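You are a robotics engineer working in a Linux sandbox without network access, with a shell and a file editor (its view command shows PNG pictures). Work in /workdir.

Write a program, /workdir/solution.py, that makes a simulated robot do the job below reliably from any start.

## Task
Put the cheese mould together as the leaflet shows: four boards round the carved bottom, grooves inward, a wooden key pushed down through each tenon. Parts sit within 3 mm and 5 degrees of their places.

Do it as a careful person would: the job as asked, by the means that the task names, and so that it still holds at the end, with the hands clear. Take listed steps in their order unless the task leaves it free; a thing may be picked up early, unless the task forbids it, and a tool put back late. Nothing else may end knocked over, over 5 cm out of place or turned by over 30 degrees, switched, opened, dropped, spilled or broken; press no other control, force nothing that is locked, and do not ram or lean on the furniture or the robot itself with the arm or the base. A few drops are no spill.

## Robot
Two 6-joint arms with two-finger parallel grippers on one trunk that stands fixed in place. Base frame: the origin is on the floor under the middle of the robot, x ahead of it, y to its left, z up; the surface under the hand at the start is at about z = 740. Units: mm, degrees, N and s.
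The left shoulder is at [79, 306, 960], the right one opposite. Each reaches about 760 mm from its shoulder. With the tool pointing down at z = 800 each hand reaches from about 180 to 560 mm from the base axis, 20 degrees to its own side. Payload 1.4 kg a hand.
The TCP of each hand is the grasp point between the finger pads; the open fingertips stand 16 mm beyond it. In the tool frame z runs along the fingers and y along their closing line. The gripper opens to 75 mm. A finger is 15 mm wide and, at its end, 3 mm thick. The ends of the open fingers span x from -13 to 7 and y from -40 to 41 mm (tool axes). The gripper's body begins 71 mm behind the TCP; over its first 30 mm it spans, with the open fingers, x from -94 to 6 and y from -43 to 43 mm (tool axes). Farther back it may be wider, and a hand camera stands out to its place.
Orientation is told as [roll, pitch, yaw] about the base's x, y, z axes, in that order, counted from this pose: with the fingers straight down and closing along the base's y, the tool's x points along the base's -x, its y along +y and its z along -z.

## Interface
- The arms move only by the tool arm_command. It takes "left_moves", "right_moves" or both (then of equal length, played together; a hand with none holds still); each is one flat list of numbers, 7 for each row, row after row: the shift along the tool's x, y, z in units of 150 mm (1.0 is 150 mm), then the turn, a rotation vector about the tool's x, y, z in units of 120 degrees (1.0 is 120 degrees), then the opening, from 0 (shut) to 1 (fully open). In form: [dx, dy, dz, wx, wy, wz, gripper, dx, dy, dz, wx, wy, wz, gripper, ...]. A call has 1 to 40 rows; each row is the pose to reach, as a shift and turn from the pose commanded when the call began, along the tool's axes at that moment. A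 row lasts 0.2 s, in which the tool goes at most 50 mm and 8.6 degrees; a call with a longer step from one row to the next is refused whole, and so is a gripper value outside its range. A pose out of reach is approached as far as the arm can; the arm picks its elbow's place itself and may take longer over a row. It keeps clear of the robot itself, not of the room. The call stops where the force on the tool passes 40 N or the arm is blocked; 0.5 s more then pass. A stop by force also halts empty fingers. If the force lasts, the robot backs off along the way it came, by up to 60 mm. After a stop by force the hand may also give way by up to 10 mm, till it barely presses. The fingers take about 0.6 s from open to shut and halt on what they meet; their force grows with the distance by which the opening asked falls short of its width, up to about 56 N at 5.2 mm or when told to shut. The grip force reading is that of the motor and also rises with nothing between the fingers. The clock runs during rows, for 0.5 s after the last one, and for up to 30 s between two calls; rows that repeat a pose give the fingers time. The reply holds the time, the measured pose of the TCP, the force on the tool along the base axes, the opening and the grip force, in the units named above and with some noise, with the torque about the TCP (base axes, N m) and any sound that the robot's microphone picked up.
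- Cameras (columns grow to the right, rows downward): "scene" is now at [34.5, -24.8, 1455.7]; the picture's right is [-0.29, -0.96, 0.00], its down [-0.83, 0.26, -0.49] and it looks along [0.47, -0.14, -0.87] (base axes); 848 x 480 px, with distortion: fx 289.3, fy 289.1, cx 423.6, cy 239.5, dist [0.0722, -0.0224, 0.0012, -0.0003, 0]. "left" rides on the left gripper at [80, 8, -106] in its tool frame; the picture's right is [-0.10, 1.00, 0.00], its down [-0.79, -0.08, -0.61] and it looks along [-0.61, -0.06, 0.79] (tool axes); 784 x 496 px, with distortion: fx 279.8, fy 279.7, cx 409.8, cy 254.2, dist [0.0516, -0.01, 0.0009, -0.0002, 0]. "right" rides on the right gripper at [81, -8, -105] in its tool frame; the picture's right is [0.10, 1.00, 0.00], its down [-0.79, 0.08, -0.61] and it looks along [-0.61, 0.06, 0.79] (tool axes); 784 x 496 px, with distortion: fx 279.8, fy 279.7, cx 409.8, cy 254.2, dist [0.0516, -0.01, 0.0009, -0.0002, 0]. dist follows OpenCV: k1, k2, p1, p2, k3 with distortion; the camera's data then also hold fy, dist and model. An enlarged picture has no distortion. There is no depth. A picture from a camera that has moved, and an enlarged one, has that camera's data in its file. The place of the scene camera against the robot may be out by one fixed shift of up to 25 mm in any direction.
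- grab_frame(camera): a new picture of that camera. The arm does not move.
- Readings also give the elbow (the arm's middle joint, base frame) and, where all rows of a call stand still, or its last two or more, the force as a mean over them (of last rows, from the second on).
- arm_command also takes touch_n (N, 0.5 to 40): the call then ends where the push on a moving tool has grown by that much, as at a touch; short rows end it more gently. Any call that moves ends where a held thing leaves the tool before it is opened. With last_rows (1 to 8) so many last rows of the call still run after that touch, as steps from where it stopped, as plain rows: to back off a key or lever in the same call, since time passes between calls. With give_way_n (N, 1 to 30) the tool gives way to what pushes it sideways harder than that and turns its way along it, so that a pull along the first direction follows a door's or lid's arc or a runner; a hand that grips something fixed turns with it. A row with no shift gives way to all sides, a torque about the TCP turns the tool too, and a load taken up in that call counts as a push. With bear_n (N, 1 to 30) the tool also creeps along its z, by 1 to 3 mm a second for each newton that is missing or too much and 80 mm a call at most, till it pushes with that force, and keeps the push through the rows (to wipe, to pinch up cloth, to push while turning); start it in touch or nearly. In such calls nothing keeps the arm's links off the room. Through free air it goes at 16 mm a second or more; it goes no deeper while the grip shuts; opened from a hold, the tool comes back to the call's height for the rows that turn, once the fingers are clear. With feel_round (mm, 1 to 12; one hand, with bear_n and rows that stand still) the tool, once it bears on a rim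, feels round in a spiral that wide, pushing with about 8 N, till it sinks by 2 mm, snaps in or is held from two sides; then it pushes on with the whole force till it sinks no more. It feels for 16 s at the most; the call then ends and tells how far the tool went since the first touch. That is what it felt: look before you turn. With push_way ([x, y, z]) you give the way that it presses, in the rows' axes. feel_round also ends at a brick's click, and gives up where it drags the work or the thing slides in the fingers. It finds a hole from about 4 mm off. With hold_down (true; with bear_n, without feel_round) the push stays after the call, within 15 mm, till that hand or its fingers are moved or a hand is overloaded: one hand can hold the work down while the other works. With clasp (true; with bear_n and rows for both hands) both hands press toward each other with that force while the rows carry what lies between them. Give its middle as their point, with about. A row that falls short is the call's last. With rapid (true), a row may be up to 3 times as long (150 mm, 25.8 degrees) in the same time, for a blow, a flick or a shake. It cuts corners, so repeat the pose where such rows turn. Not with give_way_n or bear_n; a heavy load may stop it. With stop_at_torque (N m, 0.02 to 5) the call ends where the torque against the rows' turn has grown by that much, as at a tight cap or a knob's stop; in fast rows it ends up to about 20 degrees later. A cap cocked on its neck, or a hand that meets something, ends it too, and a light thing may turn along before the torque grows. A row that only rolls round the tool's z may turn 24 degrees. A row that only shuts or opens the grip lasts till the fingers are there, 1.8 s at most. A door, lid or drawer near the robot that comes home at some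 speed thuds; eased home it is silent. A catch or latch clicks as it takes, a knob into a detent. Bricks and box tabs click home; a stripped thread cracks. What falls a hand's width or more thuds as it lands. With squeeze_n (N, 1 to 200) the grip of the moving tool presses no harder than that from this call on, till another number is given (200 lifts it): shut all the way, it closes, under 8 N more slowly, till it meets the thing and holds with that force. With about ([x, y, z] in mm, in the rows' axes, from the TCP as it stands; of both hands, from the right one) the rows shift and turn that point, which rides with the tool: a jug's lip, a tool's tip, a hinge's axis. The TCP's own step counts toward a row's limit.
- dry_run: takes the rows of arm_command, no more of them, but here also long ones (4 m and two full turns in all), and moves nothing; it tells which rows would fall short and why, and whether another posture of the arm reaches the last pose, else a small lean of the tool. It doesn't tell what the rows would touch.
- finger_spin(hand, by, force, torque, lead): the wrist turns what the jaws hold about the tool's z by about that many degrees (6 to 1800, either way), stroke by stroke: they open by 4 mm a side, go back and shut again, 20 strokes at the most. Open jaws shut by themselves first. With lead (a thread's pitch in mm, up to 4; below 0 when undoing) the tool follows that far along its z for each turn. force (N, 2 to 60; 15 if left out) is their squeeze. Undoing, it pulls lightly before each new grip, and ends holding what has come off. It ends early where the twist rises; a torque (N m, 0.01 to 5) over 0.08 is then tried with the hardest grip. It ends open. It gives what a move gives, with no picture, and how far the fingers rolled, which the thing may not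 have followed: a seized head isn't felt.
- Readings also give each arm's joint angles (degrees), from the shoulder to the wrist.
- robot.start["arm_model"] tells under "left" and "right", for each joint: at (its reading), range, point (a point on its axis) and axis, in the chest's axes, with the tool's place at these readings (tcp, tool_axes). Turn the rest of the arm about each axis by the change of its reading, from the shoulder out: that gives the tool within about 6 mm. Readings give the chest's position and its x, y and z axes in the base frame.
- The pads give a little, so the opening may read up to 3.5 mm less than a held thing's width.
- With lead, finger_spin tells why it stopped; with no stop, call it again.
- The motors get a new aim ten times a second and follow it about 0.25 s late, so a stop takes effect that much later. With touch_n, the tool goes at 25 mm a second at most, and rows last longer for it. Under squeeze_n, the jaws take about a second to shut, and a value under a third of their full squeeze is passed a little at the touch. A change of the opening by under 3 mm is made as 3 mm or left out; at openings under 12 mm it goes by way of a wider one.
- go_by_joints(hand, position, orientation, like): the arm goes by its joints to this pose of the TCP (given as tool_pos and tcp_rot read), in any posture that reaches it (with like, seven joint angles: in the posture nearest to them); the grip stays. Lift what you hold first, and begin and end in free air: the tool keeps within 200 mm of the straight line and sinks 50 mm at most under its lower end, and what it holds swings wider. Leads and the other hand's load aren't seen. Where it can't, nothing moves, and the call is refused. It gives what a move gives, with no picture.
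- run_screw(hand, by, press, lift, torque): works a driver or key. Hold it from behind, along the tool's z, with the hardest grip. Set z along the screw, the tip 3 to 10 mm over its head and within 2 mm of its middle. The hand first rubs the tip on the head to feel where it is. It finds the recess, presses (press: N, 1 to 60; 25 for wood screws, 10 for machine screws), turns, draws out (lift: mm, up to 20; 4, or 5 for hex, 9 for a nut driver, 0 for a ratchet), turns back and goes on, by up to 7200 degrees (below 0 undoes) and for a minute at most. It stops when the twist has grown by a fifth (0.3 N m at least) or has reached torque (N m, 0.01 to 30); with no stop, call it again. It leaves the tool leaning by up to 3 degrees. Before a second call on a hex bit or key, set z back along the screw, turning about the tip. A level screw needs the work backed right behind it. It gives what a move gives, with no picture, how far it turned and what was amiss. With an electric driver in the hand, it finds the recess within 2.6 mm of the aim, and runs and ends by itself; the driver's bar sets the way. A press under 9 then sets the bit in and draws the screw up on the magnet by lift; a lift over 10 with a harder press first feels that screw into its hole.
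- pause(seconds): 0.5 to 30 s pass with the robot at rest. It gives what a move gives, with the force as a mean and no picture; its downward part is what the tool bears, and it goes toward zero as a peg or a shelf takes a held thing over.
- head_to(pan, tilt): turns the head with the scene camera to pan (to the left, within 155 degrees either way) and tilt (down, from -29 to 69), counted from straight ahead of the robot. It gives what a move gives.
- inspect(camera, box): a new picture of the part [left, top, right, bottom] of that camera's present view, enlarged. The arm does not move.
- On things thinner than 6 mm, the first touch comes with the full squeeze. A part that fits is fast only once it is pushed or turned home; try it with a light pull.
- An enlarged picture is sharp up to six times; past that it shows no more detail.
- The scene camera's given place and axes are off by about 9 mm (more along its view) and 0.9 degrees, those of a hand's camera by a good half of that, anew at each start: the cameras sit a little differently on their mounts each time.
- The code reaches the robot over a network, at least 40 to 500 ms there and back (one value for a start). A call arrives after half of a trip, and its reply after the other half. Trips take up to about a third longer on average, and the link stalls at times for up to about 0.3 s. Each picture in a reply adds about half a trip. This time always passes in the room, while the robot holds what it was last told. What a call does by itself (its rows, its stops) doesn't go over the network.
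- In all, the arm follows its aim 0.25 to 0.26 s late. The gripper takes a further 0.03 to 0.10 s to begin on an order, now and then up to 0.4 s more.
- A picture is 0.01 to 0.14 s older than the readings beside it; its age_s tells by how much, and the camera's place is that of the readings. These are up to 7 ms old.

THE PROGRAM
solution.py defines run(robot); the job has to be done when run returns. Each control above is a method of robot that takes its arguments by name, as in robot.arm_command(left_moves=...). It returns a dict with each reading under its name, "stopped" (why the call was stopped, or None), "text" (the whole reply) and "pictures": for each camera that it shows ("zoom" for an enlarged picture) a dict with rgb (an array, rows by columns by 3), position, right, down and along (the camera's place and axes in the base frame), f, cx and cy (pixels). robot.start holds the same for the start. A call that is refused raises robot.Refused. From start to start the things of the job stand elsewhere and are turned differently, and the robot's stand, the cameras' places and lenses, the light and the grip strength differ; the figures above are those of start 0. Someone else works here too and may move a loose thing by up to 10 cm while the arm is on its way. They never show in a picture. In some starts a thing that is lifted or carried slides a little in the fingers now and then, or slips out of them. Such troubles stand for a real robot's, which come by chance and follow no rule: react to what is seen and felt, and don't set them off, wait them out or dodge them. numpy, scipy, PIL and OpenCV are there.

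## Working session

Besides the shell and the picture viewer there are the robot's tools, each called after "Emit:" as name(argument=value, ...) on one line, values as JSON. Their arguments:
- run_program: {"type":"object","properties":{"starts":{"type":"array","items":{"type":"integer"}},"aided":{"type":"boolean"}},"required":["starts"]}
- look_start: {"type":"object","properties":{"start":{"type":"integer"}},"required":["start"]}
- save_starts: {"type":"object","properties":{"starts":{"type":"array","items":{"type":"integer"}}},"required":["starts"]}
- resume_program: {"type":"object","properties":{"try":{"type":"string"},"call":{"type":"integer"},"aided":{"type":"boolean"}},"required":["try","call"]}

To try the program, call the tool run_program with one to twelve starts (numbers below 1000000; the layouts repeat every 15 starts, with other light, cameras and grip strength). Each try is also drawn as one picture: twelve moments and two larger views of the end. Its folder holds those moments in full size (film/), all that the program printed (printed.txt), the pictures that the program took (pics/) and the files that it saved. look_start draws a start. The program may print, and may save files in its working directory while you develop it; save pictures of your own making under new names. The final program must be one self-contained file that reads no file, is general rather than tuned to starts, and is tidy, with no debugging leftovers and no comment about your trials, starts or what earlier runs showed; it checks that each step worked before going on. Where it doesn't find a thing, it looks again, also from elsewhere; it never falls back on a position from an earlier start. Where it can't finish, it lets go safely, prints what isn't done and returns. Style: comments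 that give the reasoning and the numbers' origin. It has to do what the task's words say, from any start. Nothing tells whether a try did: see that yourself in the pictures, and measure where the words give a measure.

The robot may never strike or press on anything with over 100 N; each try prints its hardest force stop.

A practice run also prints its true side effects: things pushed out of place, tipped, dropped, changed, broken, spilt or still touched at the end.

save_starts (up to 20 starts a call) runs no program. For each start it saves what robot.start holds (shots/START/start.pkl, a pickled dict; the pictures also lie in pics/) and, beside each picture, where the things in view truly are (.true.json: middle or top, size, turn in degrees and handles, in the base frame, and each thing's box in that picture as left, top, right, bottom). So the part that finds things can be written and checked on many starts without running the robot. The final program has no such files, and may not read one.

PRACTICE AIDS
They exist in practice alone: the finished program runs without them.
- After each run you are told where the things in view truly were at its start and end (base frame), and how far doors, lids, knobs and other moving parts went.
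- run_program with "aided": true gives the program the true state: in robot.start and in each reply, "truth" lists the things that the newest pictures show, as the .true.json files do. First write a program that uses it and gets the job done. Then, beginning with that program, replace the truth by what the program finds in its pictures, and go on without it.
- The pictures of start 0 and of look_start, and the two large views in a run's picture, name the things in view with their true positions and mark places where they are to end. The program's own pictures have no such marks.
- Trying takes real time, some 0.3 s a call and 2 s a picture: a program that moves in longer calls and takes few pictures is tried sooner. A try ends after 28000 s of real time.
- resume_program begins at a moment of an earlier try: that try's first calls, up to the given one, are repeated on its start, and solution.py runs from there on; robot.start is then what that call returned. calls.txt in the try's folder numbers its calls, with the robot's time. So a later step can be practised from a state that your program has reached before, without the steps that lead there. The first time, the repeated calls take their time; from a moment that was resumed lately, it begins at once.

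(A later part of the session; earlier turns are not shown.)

```bash
cd /workdir; cat src/70_planning*
```

```text
# ---------------------------------------------------------------- planning

HOVER = 905.0       # the tool's height on its way: a carried board then clears the seated keys by 30 mm
LEEWAY = 4.0        # degrees kept from the joints' limits, for the arm's errors and for corrections
SITE_X = 350.0      # nearer, a hand's camera would meet the trunk; farther, the far seat is out of reach
BOARD_GRIP = 46.0   # height of the grasp on a board; the fingertips stay 10 mm above the bottom's face
FINGERTIP = np.array([7.5, 0, 14.6])  # in the tool's frame
KEY_GRIP = 60.0     # on a key; the fingertips stay 5 mm above the boards when it is seated


def dots(shape, spacing):
    """Points all over the outside of a shape's solids."""
    points = []
    for solid in shape.solids:
        for a, b, c in solid[ConvexHull(solid).simplices]:
            count = int(max(np.linalg.norm([b - a, c - a, c - b], axis=1)) / spacing) + 1
            points += [a + ((b - a) * i + (c - a) * j) / count for i in range(count + 1) for j in range(count + 1 - i)]
    return np.array(points)[np.unique(np.round(np.array(points) * 2 / spacing), axis=0, return_index=True)[1]]


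FINGER_DOTS = {sign: dots(shape, 8) for sign, shape in FINGERS.items()}
BODY_DOTS = np.vstack([dots(PALM, 30), dots(CAMERA_MOUNT, 25)])
PART_DOTS = {kind: dots(shape, 16) for kind, shape in SHAPES.items()}


def hand_dots(pose, opening):
    return carry(pose, np.vstack([FINGER_DOTS[sign] + (0, sign * opening / 2, 0) for sign in (1, -1)] + [BODY_DOTS]))


def obstacles(world, without=()):
    return [(part.shape, world.pose(part)) for part in world.known() if part not in without]


def gap(points, things):
    """The least distance from points to any of the things, up to 60 mm."""
    points, least = np.reshape(points, (-1, 3)), 60.0
    for shape, pose in things:
        local = carry(inv(pose), points)
        local = local[np.linalg.norm(local - shape.middle, axis=1) < shape.radius + least]
        outside = np.maximum(np.maximum(shape.boxes[:, :1] - local, local - shape.boxes[:, 1:]), 0)
        least = np.linalg.norm(outside, axis=2).min(initial=least)
    return least


def hand_gap(poses, opening, things, back=BACK):
    points = hand_dots(np.array(poses), opening)
    if points[..., 2].min() < TABLE - 2:  # the fingertips may just touch the table
        return 0.0
    lowest = points[..., -len(BODY_DOTS):, 2].min()
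    trunk = gap(points, [(TRUNK, np.eye(4))]) - 12  # the arm itself keeps that far off
    return min(gap(points, things), trunk, lowest - TABLE, back - points[..., 0].max())


def spare_angle(world, hand, poses):
    """The leeway at true poses. The arm's own errors count: a pose must be in reach as the arm reads it."""
    return leeway(hand, poses, np.degrees(world.state[world.slots[hand, "zeros"]]))


def reaches(world, hand, poses, spare=LEEWAY):
    """Whether the hand can be at these poses and go straight up from them, clear of the boards.
    Where it has been blocked twice, within 40 mm and 8 degrees, it is not sent again."""
    above = shift(z=np.clip(HOVER - poses[..., 2, 3], 0, 50)) @ poses
    blocks = sum(np.linalg.norm((poses - pose) * (200, 200, 200, 1), axis=(-2, -1)) < 40 for pose in world.blocked[hand])
    return (np.minimum(spare_angle(world, hand, poses), spare_angle(world, hand, above)) > spare) & (blocks < 2)


def overhead(world, hand, pose):
    """A pose raised to the height of travel, and drawn towards the shoulder as far as reach requires."""
    inward = arm_base(hand)[:2] - pose[:2, 3]
    options = shift(*np.outer(inward / np.linalg.norm(inward), np.arange(0, 81, 8)), max(HOVER - pose[2, 3], 0)) @ pose
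    return options[np.argmax(np.minimum(spare_angle(world, hand, options), LEEWAY))]


@dataclass
class Grasp:
    hand: str
    hold: np.ndarray     # the tool in the part's frame, once it is gripped
    take: np.ndarray     # the same as the fingers begin to close; closing rocks or turns the part into the hold
    opening: float
    cost: float

    def approach(self, pose):
        """The tool's pose at a part, and the one from which it moves straight in."""
        return pose @ self.take, pose @ self.take @ shift(z=-50)


def width_held(part):
    closing = abs(part.anchor[1, :3]).argmax()
    return ((8.0, 2 * KEY_FACE) if part.kind == "key" else (2 * BOARD_END, 2 * BOARD_FACE, BOARD_TOP))[closing]


def wide_open(part):
    """The opening that lets a held part go."""
    return min(width_held(part) + (13 if part.kind == "key" else 20), FULL_OPENING)


def board_holds(kind, for_seating):
    """Holds on a board's top edge, and their costs. For seating, the tool stands nearly upright
    and a little towards its camera, which then sees the board's near end from straight above."""
    alongs = {"tenon": (5, -20, 30, 48, -45), "mortise": (26, 0, -30, 50, -55, 75, -75)}[kind][:1 if for_seating else None]
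    pitches = (0, 12) if for_seating else (0, 12, 24, 36, -12, -24)
    return [(turn("z", way) @ shift(-along, 0, BOARD_GRIP) @ turn("y", -pitch) @ DOWN, abs(pitch) / 12 + abs(along) / 30)
            for way in (0, 180) for along in alongs for pitch in pitches]


def board_grasps(kind, for_seating):
    """A board too far away for an upright tool is taken with the fingers leaning across it: it
    rocks onto the pads as they close, about a line below the grasp."""
    grasps = []
    for (hold, cost), lean, hand in itertools.product(board_holds(kind, for_seating), (0, 7, -7, 14, -14, 21, -21, 28, -28), HANDS):
        take = shift(z=25) @ turn("x", lean) @ shift(z=-25) @ hold
        needed = 2 * BOARD_FACE + 2 * (BOARD_TOP - 25) * abs(np.sin(np.radians(lean)))
        grasps += [Grasp(hand, hold, take, needed + spare, cost + (lean / 9) ** 2 + (spare < 15)) for spare in (20, 11)]
    return grasps


def key_grasps():
    """A key is held by its broad faces. It is loose in the holder's round hole, so it can be taken
    a little askew."""
    return [Grasp(hand, hold, turn("z", twist) @ shift(z=KEY_NECK) @ turn("x", lean) @ shift(z=-KEY_NECK) @ hold, 30,
                  abs(pitch) / 8 + abs(lean) / 4 + abs(twist) / 12)
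            for hand, way, pitch in itertools.product(HANDS, (0, 180), (0, 10, 20))
            for hold in [turn("z", way) @ shift(z=KEY_GRIP) @ turn("y", -pitch) @ DOWN]
            for lean, twist in itertools.product((0, 4, -4, 8, -8), (0, 12, -12))]


def flat_grasps(kind):
    """A fallen part is taken across its width, with the fingertips all but on what it lies on: a
    key by its shank, a board off its middle, so that there is room for the other hand."""
    if kind == "key":
        opening, spots = 24, [shift(y=16) @ turn("z", way) @ shift(-7, 0, z) for way in both(90) for z in (0.5, 2.5)]
    else:
        opening, spots = FULL_OPENING, [turn("z", way) @ shift(38, 0, 2.5) for way in (0, 180)]
    return [Grasp(hand, hold, hold, opening, abs(pitch) / 12)
            for hand, rest, spot, pitch in itertools.product(HANDS, lying(kind), spots, (0, 12, 24, 36, -12))
            for hold in [inv(rest) @ spot @ turn("y", -pitch) @ DOWN @ shift(*-FINGERTIP)]]


def moving_grasps(part):
    """Those by which a part can be put elsewhere on the table. An upright key would not stand there."""
    if is_flat(part):
        return flat_grasps(part.kind)
    return [] if part.kind == "key" else board_grasps(part.kind, for_seating=False)


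def meeting(world, kind, grasp):
    """Where a part that is held flat can be passed to the other hand, which takes it as if it stood:
    its pose in the air and that hand's grasp, or None. Each hand leans halfway, to its own side."""
    x, y, yaw, tilt = mesh((380, 420), (-60, 0, 60), np.arange(0, 360, 10), (35, 45, 55, -35, -45, -55))
    poses = shift(x, y, HOVER + 20) @ turn("z", yaw) @ turn("y" if abs(grasp.hold[1, 1]) > 0.5 else "x", tilt)
    pointing = (poses @ grasp.hold)[:, :3, 2]
    poses = poses[(pointing[:, 2] < -0.3) & (pointing[:, 1] * SIDE[grasp.hand] < -0.4)]
    spot, opening = (shift(z=KEY_GRIP), 30) if kind == "key" else (shift(-44, 0, BOARD_GRIP), 40)
    best = 2 * LEEWAY, None
    for hold in turn("z", np.array([0, 180])) @ spot @ DOWN:
        second = Grasp(OTHER[grasp.hand], hold, hold, opening, 0)
        spare = np.min([spare_angle(world, each.hand, poses @ each.hold @ shift(z=-back))
                        for each in (grasp, second) for back in (0, 80)], 0)
        if spare.max(initial=0) > best[0] and gap(hand_dots(hold, opening), hand_bodies(grasp.hold, grasp.opening, FINGERS)) > 8:
            best = spare.max(), (poses[spare.argmax()], second)
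    return best[1]


def workable(world, part, pose, grasps, things=None, most=1):
    """The cheapest of the grasps that reach a part at this pose and keep clear of the others."""
    things = obstacles(world, [part]) if things is None else things
    found = []
    for hand in HANDS:
        own = [grasp for grasp in grasps if grasp.hand == hand]
        tools = pose @ np.array([grasp.take for grasp in own]).reshape(-1, 4, 4)
        found += itertools.compress(own, reaches(world, hand, tools))
    rated = []
    for grasp in sorted(found, key=lambda grasp: grasp.cost):
        if len(rated) >= most and grasp.cost > rated[most - 1].cost:
            break
        room = hand_gap(grasp.approach(pose), grasp.opening, things)
        if room > 2:
            rated = sorted(rated + [replace(grasp, cost=grasp.cost + max(12 - room, 0) / 2)], key=lambda g: g.cost)
    return rated[:most]


def seating_poses(kind, seat):
    """Where a part must be able to go to be seated: the seat, and where its way in begins."""
    start = {"tenon": shift(y=-25), "mortise": shift(y=-60), "key": shift(z=45)}[kind]
    return np.array([seat, seat @ start])


def seating_grasps(world, kind, seat):
    """Those that can bring a part of this kind into the seat."""
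    grasps = key_grasps() if kind == "key" else board_grasps(kind, for_seating=True)
    if kind == "mortise":  # it takes the hand on its own side, as the other has to watch from across the mould
        grasps = [grasp for grasp in grasps if SIDE[grasp.hand] * seat[1, 1] < 0]
    ways = [seat @ turn("z", way) for way in ((0, 180) if kind == "key" else (0,))]
    verdicts = {}
    for grasp in grasps:
        if (grasp.hand, grasp.hold.tobytes()) not in verdicts:
            tools = [seating_poses(kind, way) @ grasp.hold for way in ways]
            verdicts[grasp.hand, grasp.hold.tobytes()] = any(
                reaches(world, grasp.hand, poses).all() and hand_gap(poses, 30, []) > 8 for poses in tools)
    return [grasp for grasp in grasps if verdicts[grasp.hand, grasp.hold.tobytes()] and grasp.cost < 7]


def next_errand(world, kind):
    """The part to seat next, its seat, and the grasp that takes it there (None if there is none).
    A part that has begun to go in comes first. The others are shared out among the seats at the
    least cost; a hand should keep to its own side, so as to carry nothing over the mould."""
    open_seats = [seat for seat in seats(world, kind) if not seat.is_done()]
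    if not open_seats:
        return None
    begun = [seat for seat in open_seats if seat.sitter()][:1]
    parts = [seat.sitter() for seat in begun] or [part for part in world.known(kind) if part not in in_mould(world, kind)]
    if not parts:
        raise Trouble(f"a {kind} is missing")
    options = {}
    for seat in begun or open_seats:
        leftward = (seat.pose() - mould_frame(world))[1, 3]
        wanted = [replace(grasp, cost=grasp.cost + 2 * (SIDE[grasp.hand] * leftward < -40))
                  for grasp in seating_grasps(world, kind, seat.pose())]
        for part in parts:
            options[part, seat] = next(iter(workable(world, part, world.pose(part), wanted)), None)

    def cost(pair):
        return options[pair].cost if options[pair] else 13 + apart(world.pose(pair[0]), pair[1].pose())[0] / 100

    pairs = min((list(zip(parts, order)) for order in itertools.permutations(begun or open_seats)), key=lambda pairs: sum(map(cost, pairs)))
    part, seat = min(pairs, key=cost)
    return part, seat, options[part, seat]


def side_views(world, pose):
    """Hands and their poses that look at something from either side of its x axis, the squarest first."""
    for bearing in (90, -90, 60, -60, 120, -120, 40, -40, 140, -140):
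        for distance, hand in itertools.product((70, 130, 190), HANDS):
            view = shift(*pose[:2, 3]) @ turn("z", yaw_of(pose) + bearing) @ tool(-distance, 0, 930)
            if not world.held(hand) and reaches(world, hand, view) and hand_gap([view], FULL_OPENING, []) > 20:
                yield hand, view
                break


def route(world, hand, goal, opening):
    """Poses to travel by. Where the direct way would swing something into the trunk, the other hand
    or the things at the back, or run a joint to its end, the hand first draws to the middle of its
    reach and does its turning there."""
    start, load = world.pose(hand), world.held(hand)
    things = obstacles(world, [load]) + hand_bodies(world.pose(OTHER[hand]), world.width[OTHER[hand]], FINGERS)

    def drawn_in(pose, upright):
        outward = pose[:2, 3] - arm_base(hand)[:2]
        x, y = arm_base(hand)[:2] + outward * 380 / np.linalg.norm(outward)
        level = tool(x, y, HOVER + 25, heading_of(pose))
        return level if upright else shift(*level[:3, 3] - pose[:3, 3]) @ pose

    def room(stops):
        poses = np.vstack([sweep(hand, a, b, paces(14)) for a, b in itertools.pairwise([start, *stops])])
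        least = min(hand_gap(poses, opening, things), 15 + 30 * (spare_angle(world, hand, poses[:-1]).min() - 2.5))
        if load:
            points = carry(poses @ load.anchor, PART_DOTS[load.kind][::3])
            least = min(least, gap(points, things + [(TRUNK, np.eye(4))]), BACK + 5 - points[..., 0].max())
        return min(least, 15)

    options = [[goal]] + [[drawn_in(pose, upright) for pose in poses] + [goal]
                          for poses in ([start], [goal], [start, goal]) for upright in (False, True)]
    return next((stops for stops in options if room(stops) == 15), None) or max(options, key=room)


def on_work_area(world, points):
    """Whether points are well away from the trunk, the things at the back and the table's ends."""
    return np.all((points[..., 0] > 215) & (points[..., 0] < BACK - 70) & (aside(world, points) < TABLE_END - 80), -1)


def keep_clear(frame):
    """The ground that building the mould takes: the mortise boards come from beyond the tenons' tips."""
    return Shape(ANY, [box(both(BOARD_END + 8), both(BOARD_END + 58), (0, BOARD_TOP))]), frame


def drag_way(start, *stops):
    """The bottom's poses on its way by these points; it keeps its turn."""
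    corners = [start] + [on_table(*stop, yaw_of(start)) for stop in stops]
    return [pose for a, b in itertools.pairwise(corners) for pose in line(a, b, 12)]


def choose_site(world):
    """The site and the bottom's way there. The holders stay where they are; the fewer boards
    have to be moved, the better."""
    start, fixed = mould_frame(world), obstacles(world, world.known("bottom", "tenon", "mortise"))
    boards = [carry(world.pose(board), PART_DOTS[board.kind]) for board in world.known("tenon", "mortise")]
    fixed_dots = np.vstack([carry(world.pose(part), PART_DOTS[part.kind]) for part in world.known("holder", "key")])
    options = []
    for y, via in itertools.product((0, 15, -15, 30, -30, 45, -45, 60, -60, 80, -80), ([], [(start[0, 3], 0)], [(SITE_X, start[1, 3])])):
        site, way = on_table(SITE_X, y, 0), drag_way(start, *via, (SITE_X, y))
        taken = [keep_clear(site)] + [(SHAPES["bottom"], pose) for pose in way]
        crowding = max(10 - gap(fixed_dots, taken[:1]), 0) + max(15 - gap(carry(np.array(way), PART_DOTS["bottom"]), fixed), 0)
        moves = sum(gap(points, taken) < 12 for points in boards)
        options.append((2 * crowding + moves + (y / 35) ** 2 + 0.7 * bool(via), site, way))
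    return min(options, key=lambda option: option[0])[1:]


def pressing_spot(world, part):
    """The point of a part's upper side, in its own frame, by which it is slid: over its middle,
    unless that lies close to the trunk or among the things at the back."""
    pose, middle = world.pose(part), part.shape.middle
    spots = np.vstack([middle, middle + 0.75 * (PART_DOTS[part.kind] - middle)])
    ahead = carry(pose, spots)[:, 0]
    beyond = abs(ahead - np.clip(ahead, 255, BACK - 35))
    above = spots[np.argmin(10 * beyond + np.linalg.norm(spots - middle, axis=1))] + 200 * pose[2, :3]
    return above - pose[2, :3] * min(part.shape.cast(above, -pose[2:3, :3])[0][0], 200)


def pressing_holds(world, part):
    """Grasps that set the shut fingertips on a part's pressing spot."""
    things, pose, holds = obstacles(world, [part]), world.pose(part), []
    spot = carry(pose, [pressing_spot(world, part)])[0]
    # A tool that leans far is rolled, or its camera would come too low to see the part's face.
    slants = [(pitch, 0) for pitch in (0, 12, 24, 36)] + list(itertools.product((24, 33, 42, 50), both(75)))
    for hand, heading, (pitch, roll) in itertools.product(HANDS, range(-135, 136, 15), slants):
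        press = shift(*spot) @ turn("z", heading) @ turn("y", -pitch) @ turn("z", roll) @ DOWN @ shift(*-FINGERTIP)
        # Where the part lies, none of the things at the back can stand.
        if reaches(world, hand, press, 8) and (room := hand_gap([press], 0, things, max(BACK, spot[0] + 22))) > 2:
            cost = pitch / 12 + abs(heading) / 200 + abs(roll) / 50 + 2 * max(10 - room, 0)
            holds.append(Grasp(hand, inv(pose) @ press, inv(pose) @ press, 0, cost))
    return holds


def drag_hold(world, part, way, holds):
    """The hand that can follow a part's way for longest, and its poses on it; or None. The room
    round the hand may be tight at first, but must not get any tighter."""
    things, pose, options = obstacles(world, [part]), world.pose(part), []
    for grasp in holds:
        poses = shift(*(np.array([pose, *way]) - pose)[:, :3, 3].T) @ pose @ grasp.hold
        reached = np.argmin(np.r_[reaches(world, grasp.hand, poses, 8), False])
        options += [(len(poses) - steps + grasp.cost, grasp.hand, poses[:steps])
                    for steps in {reached, min(reached, 9), min(reached, 5)} if steps >= min(len(poses), 4)]
    for _, hand, poses in sorted(options, key=lambda option: option[0]):
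        if hand_gap(poses[::-2], 0, things, np.inf) > min(hand_gap(poses[:1], 0, things, np.inf) - 1, 10):
            return hand, poses
    return None


def way_out(world, part):
    """A straight way to slide a part, away from the others, to where a hand can grip it."""
    pose, things, grasps, options = world.pose(part), obstacles(world, [part]), moving_grasps(part), []
    for bearing in np.radians(np.arange(0, 360, 15)):
        way = shift(*np.outer((np.cos(bearing), np.sin(bearing)), np.arange(1, 21) * 12)) @ pose
        points = carry(way, PART_DOTS[part.kind][::2])
        crowding = np.cumsum([max(8 - gap(each, things), 0) for each in points])
        for n in range(3, len(way), 4):
            if on_work_area(world, points[n]):
                cost = min([grasp.cost for grasp in workable(world, part, way[n], grasps, things)], default=10)
                options.append((crowding[n] / 4 + n / 8 + cost, way[:n + 1]))
    holds = pressing_holds(world, part)
    for _, way in sorted(options, key=lambda option: option[0])[:20]:
        if drag_hold(world, part, way, holds):
            return way
    raise Trouble(f"no way to slide a {part.kind}")


def spin_hold(world, site):
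    """A hand and its poses that turn the bottom towards the site's turn. Pushed from the side near
    one corner, it turns about the opposite corner of its foot; that edge is chosen which also takes
    it nearest to the site."""
    frame, things, options = mould_frame(world), obstacles(world, world.known("bottom")), []
    angle = np.clip(-yaw_of(frame), -25, 25)
    for edge, hand, heading in itertools.product((0, 90, 180, 270), HANDS, (0, 180)):
        pivot = frame @ turn("z", edge) @ shift(-45 * np.sign(angle), 45)
        motion = pivot @ turn("z", np.linspace(0, angle, 8)) @ inv(pivot)
        touch = frame @ turn("z", edge) @ shift(48 * np.sign(angle), -PLATE_EDGE - 3, 24)
        poses = np.vstack([[touch @ shift(y=-14)], motion @ touch]) @ turn("z", heading) @ DOWN
        if reaches(world, hand, poses, 8).all() and hand_gap(poses, 0, things) > 8:
            options.append((apart(motion[-1] @ frame, site)[0] + 20 * np.ptp([poses[0, 1, 1], 1]), hand, poses))
    if not options:
        raise Trouble("no way to turn the bottom")
    return min(options, key=lambda option: option[0])[1:]


def cheapest(world, places, grasps):
    """For each place, what each grasp costs there, as far as reach alone tells. More leeway is
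    asked for, since a part is not set down exactly at its place."""
    costs = [np.where(reaches(world, grasp.hand, places @ grasp.take, LEEWAY + 2), grasp.cost, np.inf) for grasp in grasps]
    return np.array(costs + [np.full(len(places), np.inf)])


def wanted_at(world, kind, site):
    """For each of a board's seats that is still empty, the grasps that would bring it there."""
    return [seating_grasps(world, kind, place) for place in board_places(site, kind)
            if all(apart(place, world.pose(board))[0] > 10 for board in world.known(kind))]


def parking(world, part, reserved, wanted):
    """A grasp, and a free place to put a part, from where the wanted grasps can take it. Each
    of their lists stands for one seat; the more of them are served, the better."""
    things, pose = obstacles(world, [part]), world.pose(part)
    if part.hand:
        takes = [Grasp(part.hand, inv(part.anchor), inv(part.anchor), wide_open(part), 0)]
    else:
        general = moving_grasps(part)
        across = (pose @ workable(world, part, pose, general)[0].hold)[:2, 1]
        takes = [grasp for hand in HANDS for way in (1, -1) for grasp in workable(
            world, part, pose, [grasp for grasp in general if grasp.hand == hand and (pose @ grasp.hold)[:2, 1] @ across * way > 0], things, most=10)]
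    x, y, yaw = mesh(np.arange(260, 590, 30), np.arange(-510, 511, 30), np.arange(0, 360, 15))
    places = on_table(x, y, yaw) @ rest_of(part)
    places = places[on_work_area(world, carry(places, part.shape.corners))]
    setting = cheapest(world, places, [replace(grasp, take=grasp.hold) for grasp in takes])
    places, setting = places[setting.min(0) < np.inf], setting[:, setting.min(0) < np.inf]
    cost = setting.min(0) + np.linalg.norm(places[:, :2, 3] - pose[:2, 3], axis=1) / 200
    in_reach = np.zeros(len(places), bool)
    for grasps in filter(None, wanted):
        # A place that serves no wanted grasp is still a gain if it is nearer to the hand that is wanted.
        away = np.min([np.linalg.norm(places[:, :2, 3] - arm_base(grasp.hand)[:2], axis=1) for grasp in grasps], 0)
        direct = cheapest(world, places, [grasp for grasp in grasps if grasp.cost < 3.5]).min(0)
        cost += np.minimum(direct, 6 + np.maximum(away, 400) / 25) / len(wanted)
        in_reach |= direct < np.inf
    best = np.inf, None, None
    for n in np.argsort(cost):
        if cost[n] > best[0]:
            break
        place, grasp = places[n], takes[setting[:, n].argmin()]
        room = gap(carry(place, PART_DOTS[part.kind][::3]), things + reserved)
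        total = cost[n] + max(45 - room, 0) / 6
        if (room > 15 and total < best[0] and (part.hand or max(apart(pose, place)) > 20)
                and hand_gap([place @ grasp.hold], grasp.opening, things) > 8
                and (not in_reach[n] or any(workable(world, part, place, grasps, things) for grasps in wanted))):
            best = total, grasp, place
    if best[0] == np.inf:
        raise Trouble(f"no way to move a {part.kind}")
    return best[1:]
```

```bash
cd /workdir; cat src/85_seating* src/55_mould* src/60_finding*
```

```text
# ---------------------------------------------------------------- seating the parts
# A move ends nearly as far off, by chance, as the joints have play. So each joint is tried, looked
# at, and tried again; a miss only nudges the loose parts along by a few millimetres.

TENON_DEPTH = BOARD_END - SHOULDER  # how deep a tenon is in its mortise when the shoulder is met


class Feed:
    """Moves a held part, always with the same last few millimetres. The joints' friction is then
    the same each time, and the lag that it causes is learnt from move to move."""

    def __init__(self, rig, part, back):
        self.rig, self.part, self.back = rig, part, shift(*back)
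        self.lag, self.gains = rig.lag(part.hand), itertools.chain((1, 0.7, 0.5), itertools.repeat(0.35))

    def reading(self, pose):
        return self.rig.world.to_reading(self.part.hand, pose @ inv(self.part.anchor))

    def to(self, pose, slack=np.inf):
        """A move that ends too high by more than the slack was held up, and teaches nothing."""
        rig, hand, goal = self.rig, self.part.hand, self.reading(pose)
        aim = goal @ self.lag
        rig.play(hand, line(rig.aim[hand], self.back @ aim, 6, 2) + line(self.back @ aim, aim, 2))
        check_grip(rig, self.part)
        if (rig.world.read[hand] - goal)[2, 3] < slack:
            self.lag = self.lag @ from_twist(to_twist(inv(rig.world.read[hand]) @ goal) * next(self.gains))


def jostle(world, mm):
    """Whatever is in the mould may have been moved by a touch."""
    for part in world.known("bottom", "tenon", "mortise", "key"):
        if not part.hand and np.linalg.norm((world.pose(part) - mould_frame(world))[:2, 3]) < 125:
            world.loosen(part, flat_spread(UPRIGHT, mm, mm / 2))


def lower(rig, board, pose, view):
    """Brings a board down to the table at a pose that is worked out anew after each look."""
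    for height in (48, 10, 1.5):
        view()
        bring(rig, board, shift(z=height) @ pose(), 20 if height > 5 else 4)


def seat_tenon_board(rig, board, seat):
    """Sets the board down beside the bottom and slides its groove over the bottom's edge, until
    the bottom, and the other board if that is there, begin to give way."""
    world = rig.world
    boards = [board] + in_mould(world, "tenon")

    def view():
        rig.see(board.hand, [seat.base, *boards])

    def out(part):
        return np.linalg.norm((world.pose(part) - mould_frame(world))[:2, 3]) - SEAT

    if not seat.has(board):
        go_over(rig, board.hand, seat.pose() @ shift(y=-24) @ inv(board.anchor))
        lower(rig, board, lambda: seat.pose() @ shift(y=-24), view)
    feed = Feed(rig, board, -7 * seat.pose()[:3, 1])
    for attempt, goal in enumerate([-15, -7] + [2.5] * 6):
        view()
        trace_step("tenon", np.round([out(part) for part in boards], 1), inv(seat.pose()) @ world.pose(board))
        if max(map(out, boards)) < 0.5 and abs(seat.offset(board)[0]) < 3.5:
            return release(rig, board)
        # A board that is too high only pushes the bottom away, so each try is aimed lower.
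        feed.to(seat.pose() @ shift(0, goal, -min(0.2 * attempt ** 2, 4)))
        jostle(world, 1.5 if goal > 0 else 0.1)
    raise Trouble("a tenon board would not go over the bottom's edge")


def tenon_tips(world, pose):
    """The middles of the two tenons' tips that point at a mortise board at this pose."""
    tips = [carry(world.pose(board), [(end * BOARD_END, 0, np.mean(TENON_Z)) for end in (1, -1)]) for board in world.known("tenon")]
    return np.array([pair[np.linalg.norm(pair - pose[:3, 3], axis=1).argmin()] for pair in tips])


def tenon_depths(world, pose):
    """How deep the two tenons are in a mortise board at this pose."""
    return BOARD_FACE - carry(inv(pose), tenon_tips(world, pose))[:, 1]


def push_home(rig, board, view):
    """The keys need the mortise boards home to within a millimetre, which the pictures barely tell.
    So the board is pushed on until the whole mould gives way."""
    world = rig.world
    others = in_mould(world, "tenon", "mortise")
    ahead, before = world.pose(board)[:3, 1], [world.pose(other)[:3, 3] for other in others]
    for _ in range(6):
        rig.push(board.hand, 3 * ahead, 2)
        jostle(world, 2.0)
        view()
        moved = [(world.pose(other)[:3, 3] - start) @ ahead for other, start in zip(others, before)]
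        trace_step("home", np.round(moved, 1), np.eye(4), [tenon_depths(world, world.pose(o)).round(1) for o in [board] + in_mould(world, "mortise")])
        if min(moved, default=0) > 1.2:
            break
    board.snug = True
    release(rig, board)


def seat_mortise_board(rig, board, seat):
    """The tenons have under a millimetre of play in the mortises and no chamfer at their sides.
    So the board comes a little askew and takes them one at a time; the first then follows it
    sideways to where the second fits. The fingers hide one tenon from the hand's own camera, so the
    other hand watches from across the mould."""
    world, hand, tenons = rig.world, board.hand, rig.world.known("tenon")
    lead = 8.0
    ends = np.sign(carry(inv(seat.pose()), tenon_tips(world, seat.pose()))[:, 0])
    mortises = np.array([(end * np.mean(MORTISE_X), BOARD_FACE, np.mean(MORTISE_Z)) for end in ends])

    def aim(depths, shares):
        """The board's pose with the tips so deep in it, centred on them by these shares."""
        tips = tenon_tips(world, seat.pose())
        yaw = np.degrees(np.arctan2(*(ends @ tips)[1::-1]) + np.arcsin(ends @ depths / (2 * SEAT)))
        offsets = carry(turn("z", yaw), mortises - np.outer(depths, (0, 1, 0)))
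        return shift(z=-0.2) @ on_table(*np.average(tips - offsets, 0, shares)[:2], yaw)

    def view():
        points = np.vstack([carry(world.pose(board), board.shape.corners), carry(seat.pose(), box(both(80), (40,), (50,)))])
        for camera in (OTHER[hand], hand):
            rig.see(camera, [board, *tenons], points, 15)

    first = np.arange(2) == np.argmax(tenon_depths(world, seat.pose()))
    if not seat.has(board):
        go_over(rig, hand, aim(-22 - lead * ~first, first) @ inv(board.anchor))
    lookout = tool(*(seat.pose() @ (0, 200, 0, 1))[:2], HOVER, yaw_of(seat.pose()) - 90) @ turn("y", -10)
    go_to(rig, OTHER[hand], lookout, FULL_OPENING)
    if not seat.has(board):
        lower(rig, board, lambda: aim(-22 - lead * ~first, first), view)
    feed, goals = Feed(rig, board, -7 * seat.pose()[:3, 1]), itertools.chain((-14, -7, -2.5), itertools.repeat(2.7))
    for _ in range(30):
        view()
        depths = tenon_depths(world, world.pose(board))
        trace_step("mortise", depths.round(1), inv(seat.pose()) @ world.pose(board), (carry(inv(world.pose(board)), tenon_tips(world, seat.pose()))[:, 0] - mortises[:, 0]).round(1))
        inside, goal = depths > 1.2, next(goals)
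        if depths.min() > TENON_DEPTH - 3.5:
            return push_home(rig, board, view)
        if inside.all():
            feed.to(aim(np.full(2, min(depths.min() + 13, TENON_DEPTH + 1)), (1, 1)))
        elif inside.any():
            feed.to(aim(goal + lead * inside, ~inside))
        else:
            # Misses push a tenon back; then the other one goes first.
            first = np.arange(2) == np.argmax(tenon_depths(world, seat.pose()) + 5 * first)
            feed.to(aim(goal - lead * ~first, first))
        jostle(world, 2.0 if goal > 0 else 0.2)
    raise Trouble("a mortise board would not go over the tenons")


def seat_key(rig, key, seat):
    """The key is pointed across its width, but not across its thickness, and it passes the mortise
    board with a millimetre to spare. Where its tip or its head catches, it is lifted and tried again."""
    world, hand = rig.world, key.hand
    rim = KEY_NECK  # its height over the seat when its tip is level with the hole's rim
    outward = world.pose(seat.base)[:3, 0] * np.sign(seat.place[0, 3])
    # Heights one after another, how far it keeps off the mortise board, and by how much it may stay too high.
    steps = [(rim + 16, 1.0, np.inf), (rim + 5, 1.0, 4.5), (rim + 2.5, 0, 4.5), (rim - 4.5, 0, 2.5), (15, 1.2, 6), (-5, 1.2, 8.5)]

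    def over(height, shy=0.0):
        return shift(*shy * outward) @ seat.pose(key) @ shift(z=height)

    def view():
        points = np.vstack([over(rim)[:3, 3], carry(world.pose(key), [(0, 0, 0), (0, 0, 45)])])
        rig.see(hand, [key, seat.base], points, 35)

    step, catches = 4 * (seat.has(key) and seat.offset(key)[2] < rim - 3), 0
    if not step:
        # Of its two ways round, that one is taken which leaves the hand's camera on the robot's side.
        ways = [seat.pose() @ turn("z", way) @ inv(key.anchor) for way in (0, 180)]
        go_over(rig, hand, max(ways, key=lambda way: leeway(hand, way, 0)))
        for height in (rim + 45, rim + 28):
            view()
            bring(rig, key, over(height, 1.0))
    view()
    # It comes down a little slantwise along the mortise board, so that all joints are kept moving.
    feed = Feed(rig, key, over(0)[:3, :3] @ (2.5, 0, 10))
    while catches < 7:
        goal, shy, slack = steps[step]
        pose = over(goal, shy * min(1 + catches / 2, 2.5))
        if step < 4:
            feed.to(pose, slack if goal > rim else -np.inf)
        else:
            rig.play(hand, line(rig.aim[hand], feed.reading(pose) @ feed.lag, 4))
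        if goal < rim or seat.offset(key)[2] > goal + slack:
            world.loosen(key, in_fingers(key, 0.5))
            jostle(world, 0.5)
        view()
        trace_step("key", step, inv(over(0)) @ world.pose(key), "out %.1f" % ((world.pose(key) - over(0))[:3, 3] @ outward))
        if seat.offset(key)[2] > goal + slack:
            rig.push(hand, (0, 0, (world.read[hand] - rig.aim[hand])[2, 3] + 7), 4)
            step, catches = step - 1, catches + 1
        elif (step := step + 1) == len(steps):
            key.snug = True
            return release(rig, key)
    # The mortise board may stand over the hole.
    min(world.known("mortise"), key=lambda board: apart(world.pose(board), over(0))[0]).snug = False
    raise Trouble("a key would not go into its hole")


SEATING = {"tenon": seat_tenon_board, "mortise": seat_mortise_board, "key": seat_key}


# ---------------------------------------------------------------- the mould
# It is built where both arms reach it with their fingers straight down: the tenon boards near and
# far, the mortise boards left and right.

SEAT_TURNS = {"tenon": (90, -90), "mortise": (0, 180)}
# How far from its seat (x, y, z and angle) a part has begun to go in, and how far it counts as home.
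# The latter is the job's 3 mm and 5 degrees, less the pictures' error; a tenon board may still
# slide along its groove, as the mortise boards will centre it. A key's height is seen only to 2 mm,
# but nothing can hold it up by less than 12.
ENTERED = {"tenon": (25, 7, 8, 8), "mortise": (8, 46, 8, 8), "key": (4, 4, KEY_NECK, 20)}
AT_HOME = {"tenon": (6, 2.2, 2.2, 3), "mortise": (2.5, 2.2, 2.2, 3), "key": (2, 2, 3.5, 4)}


def mould_frame(world):
    """The bottom's pose, with that one of its four like ways round which faces the robot."""
    pose = world.pose(world.known("bottom")[0])
    return pose @ turn("z", wrap(yaw_of(pose), 90) - yaw_of(pose))


def board_places(frame, kind):
    return [frame @ turn("z", angle) @ shift(y=-SEAT) for angle in SEAT_TURNS[kind]]


class Seat:
    """A place for a part, given in the frame of the part that bears it."""

    def __init__(self, world, kind, base, place):
        self.world, self.kind, self.base, self.place = world, kind, base, place

    def pose(self, part=None):
        """A key may be either way round; the way nearer to the part's own is taken."""
        pose = self.world.pose(self.base) @ self.place
        flipped = part and self.kind == "key" and pose[:3, 0] @ self.world.pose(part)[:3, 0] < 0
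        return pose @ turn("z", 180) if flipped else pose

    def offset(self, part):
        """The part's shift from the seat along the seat's axes, and its angle to it."""
        twist = to_twist(inv(self.pose(part)) @ self.world.pose(part))
        turned = twist[3:5] if self.base.kind == "holder" else twist[3:]  # a holder's holes are round
        return np.r_[twist[:3], np.degrees(np.linalg.norm(turned))]

    def has(self, part, limits=ENTERED):
        return np.all(abs(self.offset(part)) < limits[self.kind])

    def sitter(self, limits=ENTERED):
        return next((part for part in self.world.known(self.kind) if not part.hand and self.has(part, limits)), None)

    def is_done(self):
        """Pictures alone do not settle it for a mortise board, which must be home more closely than
        they tell, or for a key, which looks much like one that lies behind its hole."""
        part = self.sitter(AT_HOME)
        return bool(part) and (part.snug or self.kind == "tenon")


def seats(world, kind):
    """The mould's seats for a kind of part, as far as what bears them is there."""
    if kind == "key":  # its head's shoulders rest on the tenon
        return [Seat(world, kind, board, shift(x, 0, TENON_Z[1] - KEY_NECK) @ turn("z", 90))
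                for board in in_mould(world, "tenon") for x in both(np.mean(KEY_HOLE_X))]
    return [Seat(world, kind, bottom, inv(world.pose(bottom)) @ place)
            for bottom in world.known("bottom") for place in board_places(mould_frame(world), kind)]


def holder_seats(world):
    return [Seat(world, "key", holder, shift(x, 0, KEY_IN_HOLDER) @ turn("z", 90))
            for holder in world.known("holder") for x in both(HOLDER_HOLE)]


def in_mould(world, *kinds):
    return [seat.sitter() for kind in kinds for seat in seats(world, kind) if seat.sitter()]


def undone(world):
    """What the job still lacks, in words."""
    lacks = {kind: KINDS.count(kind) - sum(seat.is_done() for seat in seats(world, kind)) for kind in AT_HOME}
    return [f"{count} of the {kind}{'s' if kind == 'key' else ' boards'}" for kind, count in lacks.items() if count]


# ---------------------------------------------------------------- finding the parts

CELL = 3.0
GRID_X, GRID_Y = np.arange(190, BACK + 50, CELL), np.arange(-700, 700, CELL)
TABLE_END = 600.0  # from the middle line; 35 mm farther the floor begins, whose planks look like the parts
UPRIGHT = np.eye(4)
# The ways in which each kind comes to rest on the table, from its own frame to a frame on the table.
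FLAT_BOARD = shift(0, BOARD_TOP / 2, BOARD_FACE) @ turn("x", 90)
FLAT_KEY = shift(0, KEY_TOP / 2, KEY_FACE) @ turn("x", 90)
EDGE_KEY = shift(0, KEY_TOP / 2, 6) @ turn("x", 84.5) @ turn("z", 90)  # on the sloping side of its head
RESTS = {"bottom": [UPRIGHT], "mortise": [UPRIGHT, FLAT_BOARD], "tenon": [UPRIGHT, FLAT_BOARD],
         "holder": [UPRIGHT], "key": [FLAT_KEY, EDGE_KEY]}


def lying(kind):
    """A fallen board or key, with either side up."""
    return [rest @ turn("z", way) for rest in RESTS[kind] if rest is not UPRIGHT for way in (0, 180)]


def rest_of(part):
    """The way in which a part rests, or would if the hand that holds it pointed down."""
    up = part.anchor[2, :3] * (-1 if part.hand else 1)
    return max([UPRIGHT, *lying(part.kind)], key=lambda rest: rest[2, :3] @ up)


def is_flat(part):
    return rest_of(part)[2, 2] < 0.5


def aside(world, points):
    """How far points are from the table's middle line, about which the two holders stand evenly."""
    holders = [world.pose(holder)[1, 3] for holder in world.known("holder")]
    return abs(points[..., 1] - np.mean(holders)) if len(holders) == 2 else np.zeros(points.shape[:-1])


def is_searched(world, points):
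    """The things at the back look like parts, so only the last one missing is sought among them."""
    back = BACK - 10 if len(world.lost()) > 1 else GRID_X[-1]
    x, _, z = np.moveaxis(points, -1, 0)
    return (x >= GRID_X[0]) & (x < back) & (z < TABLE + 90) & (aside(world, points) < TABLE_END)


def smooth_tints(world, picture):
    return tint(cv2.GaussianBlur(picture.rgb, (0, 0), 0.8)) - table_tint(world, picture)


def likeness(world, picture, colour):
    """For each pixel, the chance that it has this colour. What other wood hides, or a part already
    found, may be anything."""
    tints = smooth_tints(world, picture)
    odds = np.array([np.exp(-0.5 * np.minimum(unlikeness(tints, np.array(n)), 40)) for n in range(ANY)])
    chance = (odds[colour] + 0.35 * (odds[PINE:GREY].sum(0) - odds[colour])) / (odds.sum(0) + 1e-3)
    eye = world.camera(picture.camera)[0]
    hidden = np.zeros(chance.shape, np.uint8)
    for part in world.known():
        for low, high in part.shape.boxes:
            pixels = picture.project(eye, carry(world.pose(part), box(*zip(low, high))))[0]
            cv2.fillConvexPoly(hidden, cv2.convexHull(pixels.round().astype(np.int32)), 1)
    return np.where(hidden, 0.3, chance).astype(np.float32)


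def likely_poses(world, picture, kind):
    """Groups of like poses at which a kind of part may rest, best first. Its colour must fill its cross-sections at
    three heights, and must not go on round it at all of them."""
    shape, eye = SHAPES[kind], world.camera(picture.camera)[0]
    chance = likeness(world, picture, shape.colour)
    ground = np.stack(np.meshgrid(GRID_X, GRID_Y, [TABLE], indexing="ij"), -1)[:, :, 0]
    span = np.arange(-36, 37) * CELL
    patch = np.stack(np.meshgrid(span, span, [0], indexing="ij"), -1).reshape(-1, 3)
    found = []
    for rest in RESTS[kind]:
        low, high = np.percentile(carry(rest, shape.corners)[:, 2], (0, 100))
        heights = low + (high - low) * np.array([0.08, 0.63, 0.94])
        places = [picture.project(eye, ground + (0, 0, z))[0] for z in heights]
        layers = [np.where(picture.inside(pixels), picture.sample(pixels, chance), np.float32(0.3)) for pixels in places]
        yaws = np.arange(0, {"bottom": 90, "key": 360}.get(kind, 180), 5)
        scores = []
        for yaw in yaws:
            cuts = [shape.holds(carry(inv(turn("z", yaw) @ rest), patch + (0, 0, z))).reshape(len(span), -1) for z in heights]
            core = np.all(cuts, 0).astype(np.uint8)
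            rim = cv2.dilate(core, np.ones((7, 7))) - cv2.dilate(core, np.ones((3, 3)))
            filled = [cv2.filter2D(layer, -1, cut / cut.sum()) for layer, cut in zip(layers, cuts)]
            scores.append(np.mean(filled, 0) - 0.7 * cv2.filter2D(np.min(layers, 0), -1, rim / rim.sum()))
        best, turned = np.max(scores, 0), np.argmax(scores, 0)
        for i, j in np.argwhere((best == cv2.dilate(best, np.ones((11, 11)))) & (best > 0.35) & is_searched(world, ground)):
            # A flat board's outline hardly tells which edge is its top, or which face is up.
            alike = [turn("z", way) @ face for way in (0, 180) for face in lying(kind)] if rest is FLAT_BOARD else [rest]
            found.append((best[i, j], on_table(GRID_X[i], GRID_Y[j], yaws[turned[i, j]]) @ alike))
    return [poses for _, poses in sorted(found, key=lambda entry: -entry[0])]


def try_poses(rig, part, guesses, camera, least=0.5):
    """Looks closely at each guess (like poses, their spread, and what they are relative to) and keeps
    the best fit. Less agreement will do while other parts, not yet found, may hide some of the outline."""
    world = rig.world
    before, best, least = world.save(), None, least if len(world.lost()) > 1 else max(least, FITS)
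    for poses, size, jacobian in guesses:
        picture = rig.take_picture(camera, carry(poses[0], part.shape.corners), 25)
        for pose in poses:
            world.put_by(part, pose, size, jacobian)
            part.star = 0.0
            share = world_from(world, picture, within=14.0)[part] or 0
            if share > least and apart(pose, world.pose(part))[0] < 45:
                least, best = share, world.save()
            world.restore(before)
        if least > 0.8:
            break
    world.restore(best or before)
    return best is not None


def fitted_places(world, kind):
    """Guesses for a part that the others may half hide: a key in a hole, the bottom between two
    tenon boards, a board in a mould that has been begun."""
    if kind == "key":
        holes = [seat for seat in holder_seats(world) + seats(world, kind) if not seat.sitter()]
        return [([seat.pose()], spread(0.7, (2, 2, 12)), world.part(seat.base)[1]) for seat in holes]
    if kind == "bottom":
        return [([world.pose(a) @ shift(y=SEAT)], flat_spread(UPRIGHT, 4, 2), world.part(a)[1])
                for a, b in itertools.combinations(world.known("tenon"), 2) if apart(world.pose(a), world.pose(b))[0] < 2 * SEAT + 15]
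    begun = kind in SEAT_TURNS and in_mould(world, *SEAT_TURNS)
    return [([seat.pose()], flat_spread(UPRIGHT, 8, 3), world.part(seat.base)[1]) for seat in seats(world, kind) if not seat.sitter()] if begun else []


def unrelated(world):
    return np.zeros((6, len(world.state)))


def is_elusive(part):
    """A part that a hand has missed twice probably does not rest in any of the usual ways."""
    return part.misses > 1 and part.kind != "bottom"


def find_missing(rig, picture):
    world = rig.world

    def vacant(pose, kind):
        middle = carry(pose, [SHAPES[kind].middle])
        return not any(part.shape.holds(carry(inv(world.pose(part)), middle), 1)[0] for part in world.known())

    for kind in RESTS:
        for part in itertools.filterfalse(is_elusive, world.lost(kind)):
            if try_poses(rig, part, fitted_places(world, kind), picture.camera):
                continue
            # The leaflet and the bowl are nearly as pale as pine, and make for some false guesses.
            groups = [poses for poses in likely_poses(world, picture, kind) if vacant(poses[0], kind)][:10]
            try_poses(rig, part, [(poses, flat_spread(poses[0], 40, 10), unrelated(world)) for poses in groups], picture.camera)


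class Sight:
    """What a picture shows of a lost part: where its colour is, though the known things foretell another."""

    def __init__(self, world, picture, colour):
        self.picture, self.eye, tints = picture, world.camera(picture.camera)[0], smooth_tints(world, picture)
        self.rays = picture.rays(self.eye, np.column_stack(mesh(*map(np.arange, picture.size))))
        depth, _, _, foretold = [each.reshape(tints.shape[:2]) for each in trace(world.bodies(picture.camera), self.eye, self.rays)]
        odds = np.minimum(unlikeness(tints, foretold), 25) - unlikeness(tints, colour) - 3  # mere shade comes to 3
        self.depth, self.evidence = np.float32(depth), np.float32(np.tanh(odds / 8))

    def blot(self, world, radius):
        """Points along the line of sight to the largest such patch over the table, if there is one."""
        ground = self.eye[:3, 3] + self.rays * self.depth.reshape(-1, 1)
        patches = np.maximum(self.evidence, 0) * is_searched(world, ground).reshape(self.depth.shape)
        patches = cv2.GaussianBlur(patches, (0, 0), radius / 3 * self.picture.focal / np.median(self.depth))
        ray = self.rays[patches.argmax()]
        heights = TABLE + np.linspace(0, BOARD_TOP + 20, 30 if patches.max() > 0.01 else 0)
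        return self.eye[:3, 3] + np.outer(heights - self.eye[2, 3], ray / ray[2])

    def support(self, points):
        """For each set of points, the evidence over the area that they cover. Hidden ones count as 0."""
        pixels, depth = self.picture.project(self.eye, points)
        seen = self.picture.inside(pixels) & (depth < self.picture.sample(pixels, self.depth) + 3)
        scatter = pixels - pixels.mean(1, keepdims=True)
        area = np.sqrt(abs(np.linalg.det(scatter.swapaxes(1, 2) @ scatter)))
        return np.mean(self.picture.sample(pixels, self.evidence) * seen, -1) * area / np.median(area)


def tumbled_poses(shape, sights, middles):
    """The pose, any way up, that puts a shape inside its patch in all the sights, and that pose
    turned over in the three ways that hardly change its outline. The best tenth of many poses
    is kept and scattered anew, ever more finely."""
    random, count = np.random.default_rng(0), 4000
    filling = random.uniform(shape.corners.min(0), shape.corners.max(0), (250, 3))
    filling = filling[shape.holds(filling)] - shape.middle
    poses = shift(*random.choice(middles, count).T)
    poses[:, :3, :3] = Rotation.from_quat(random.normal(size=(count, 4))).as_matrix()
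    for scatter in np.geomspace(0.3, 0.01, 30):
        nudges = shift(*random.normal(0, scatter * shape.radius / 2, (3, count)))
        nudges[:, :3, :3] = Rotation.from_rotvec(random.normal(0, scatter, (count, 3))).as_matrix()
        poses = poses @ nudges
        ranks = np.argsort(-sum(sight.support(carry(poses, filling)) for sight in sights))
        poses = poses[ranks[:count // 10].repeat(10)]
    return poses[0] @ np.array([UPRIGHT] + [turn(axis, 180) for axis in "xyz"]) @ shift(*-shape.middle)
```

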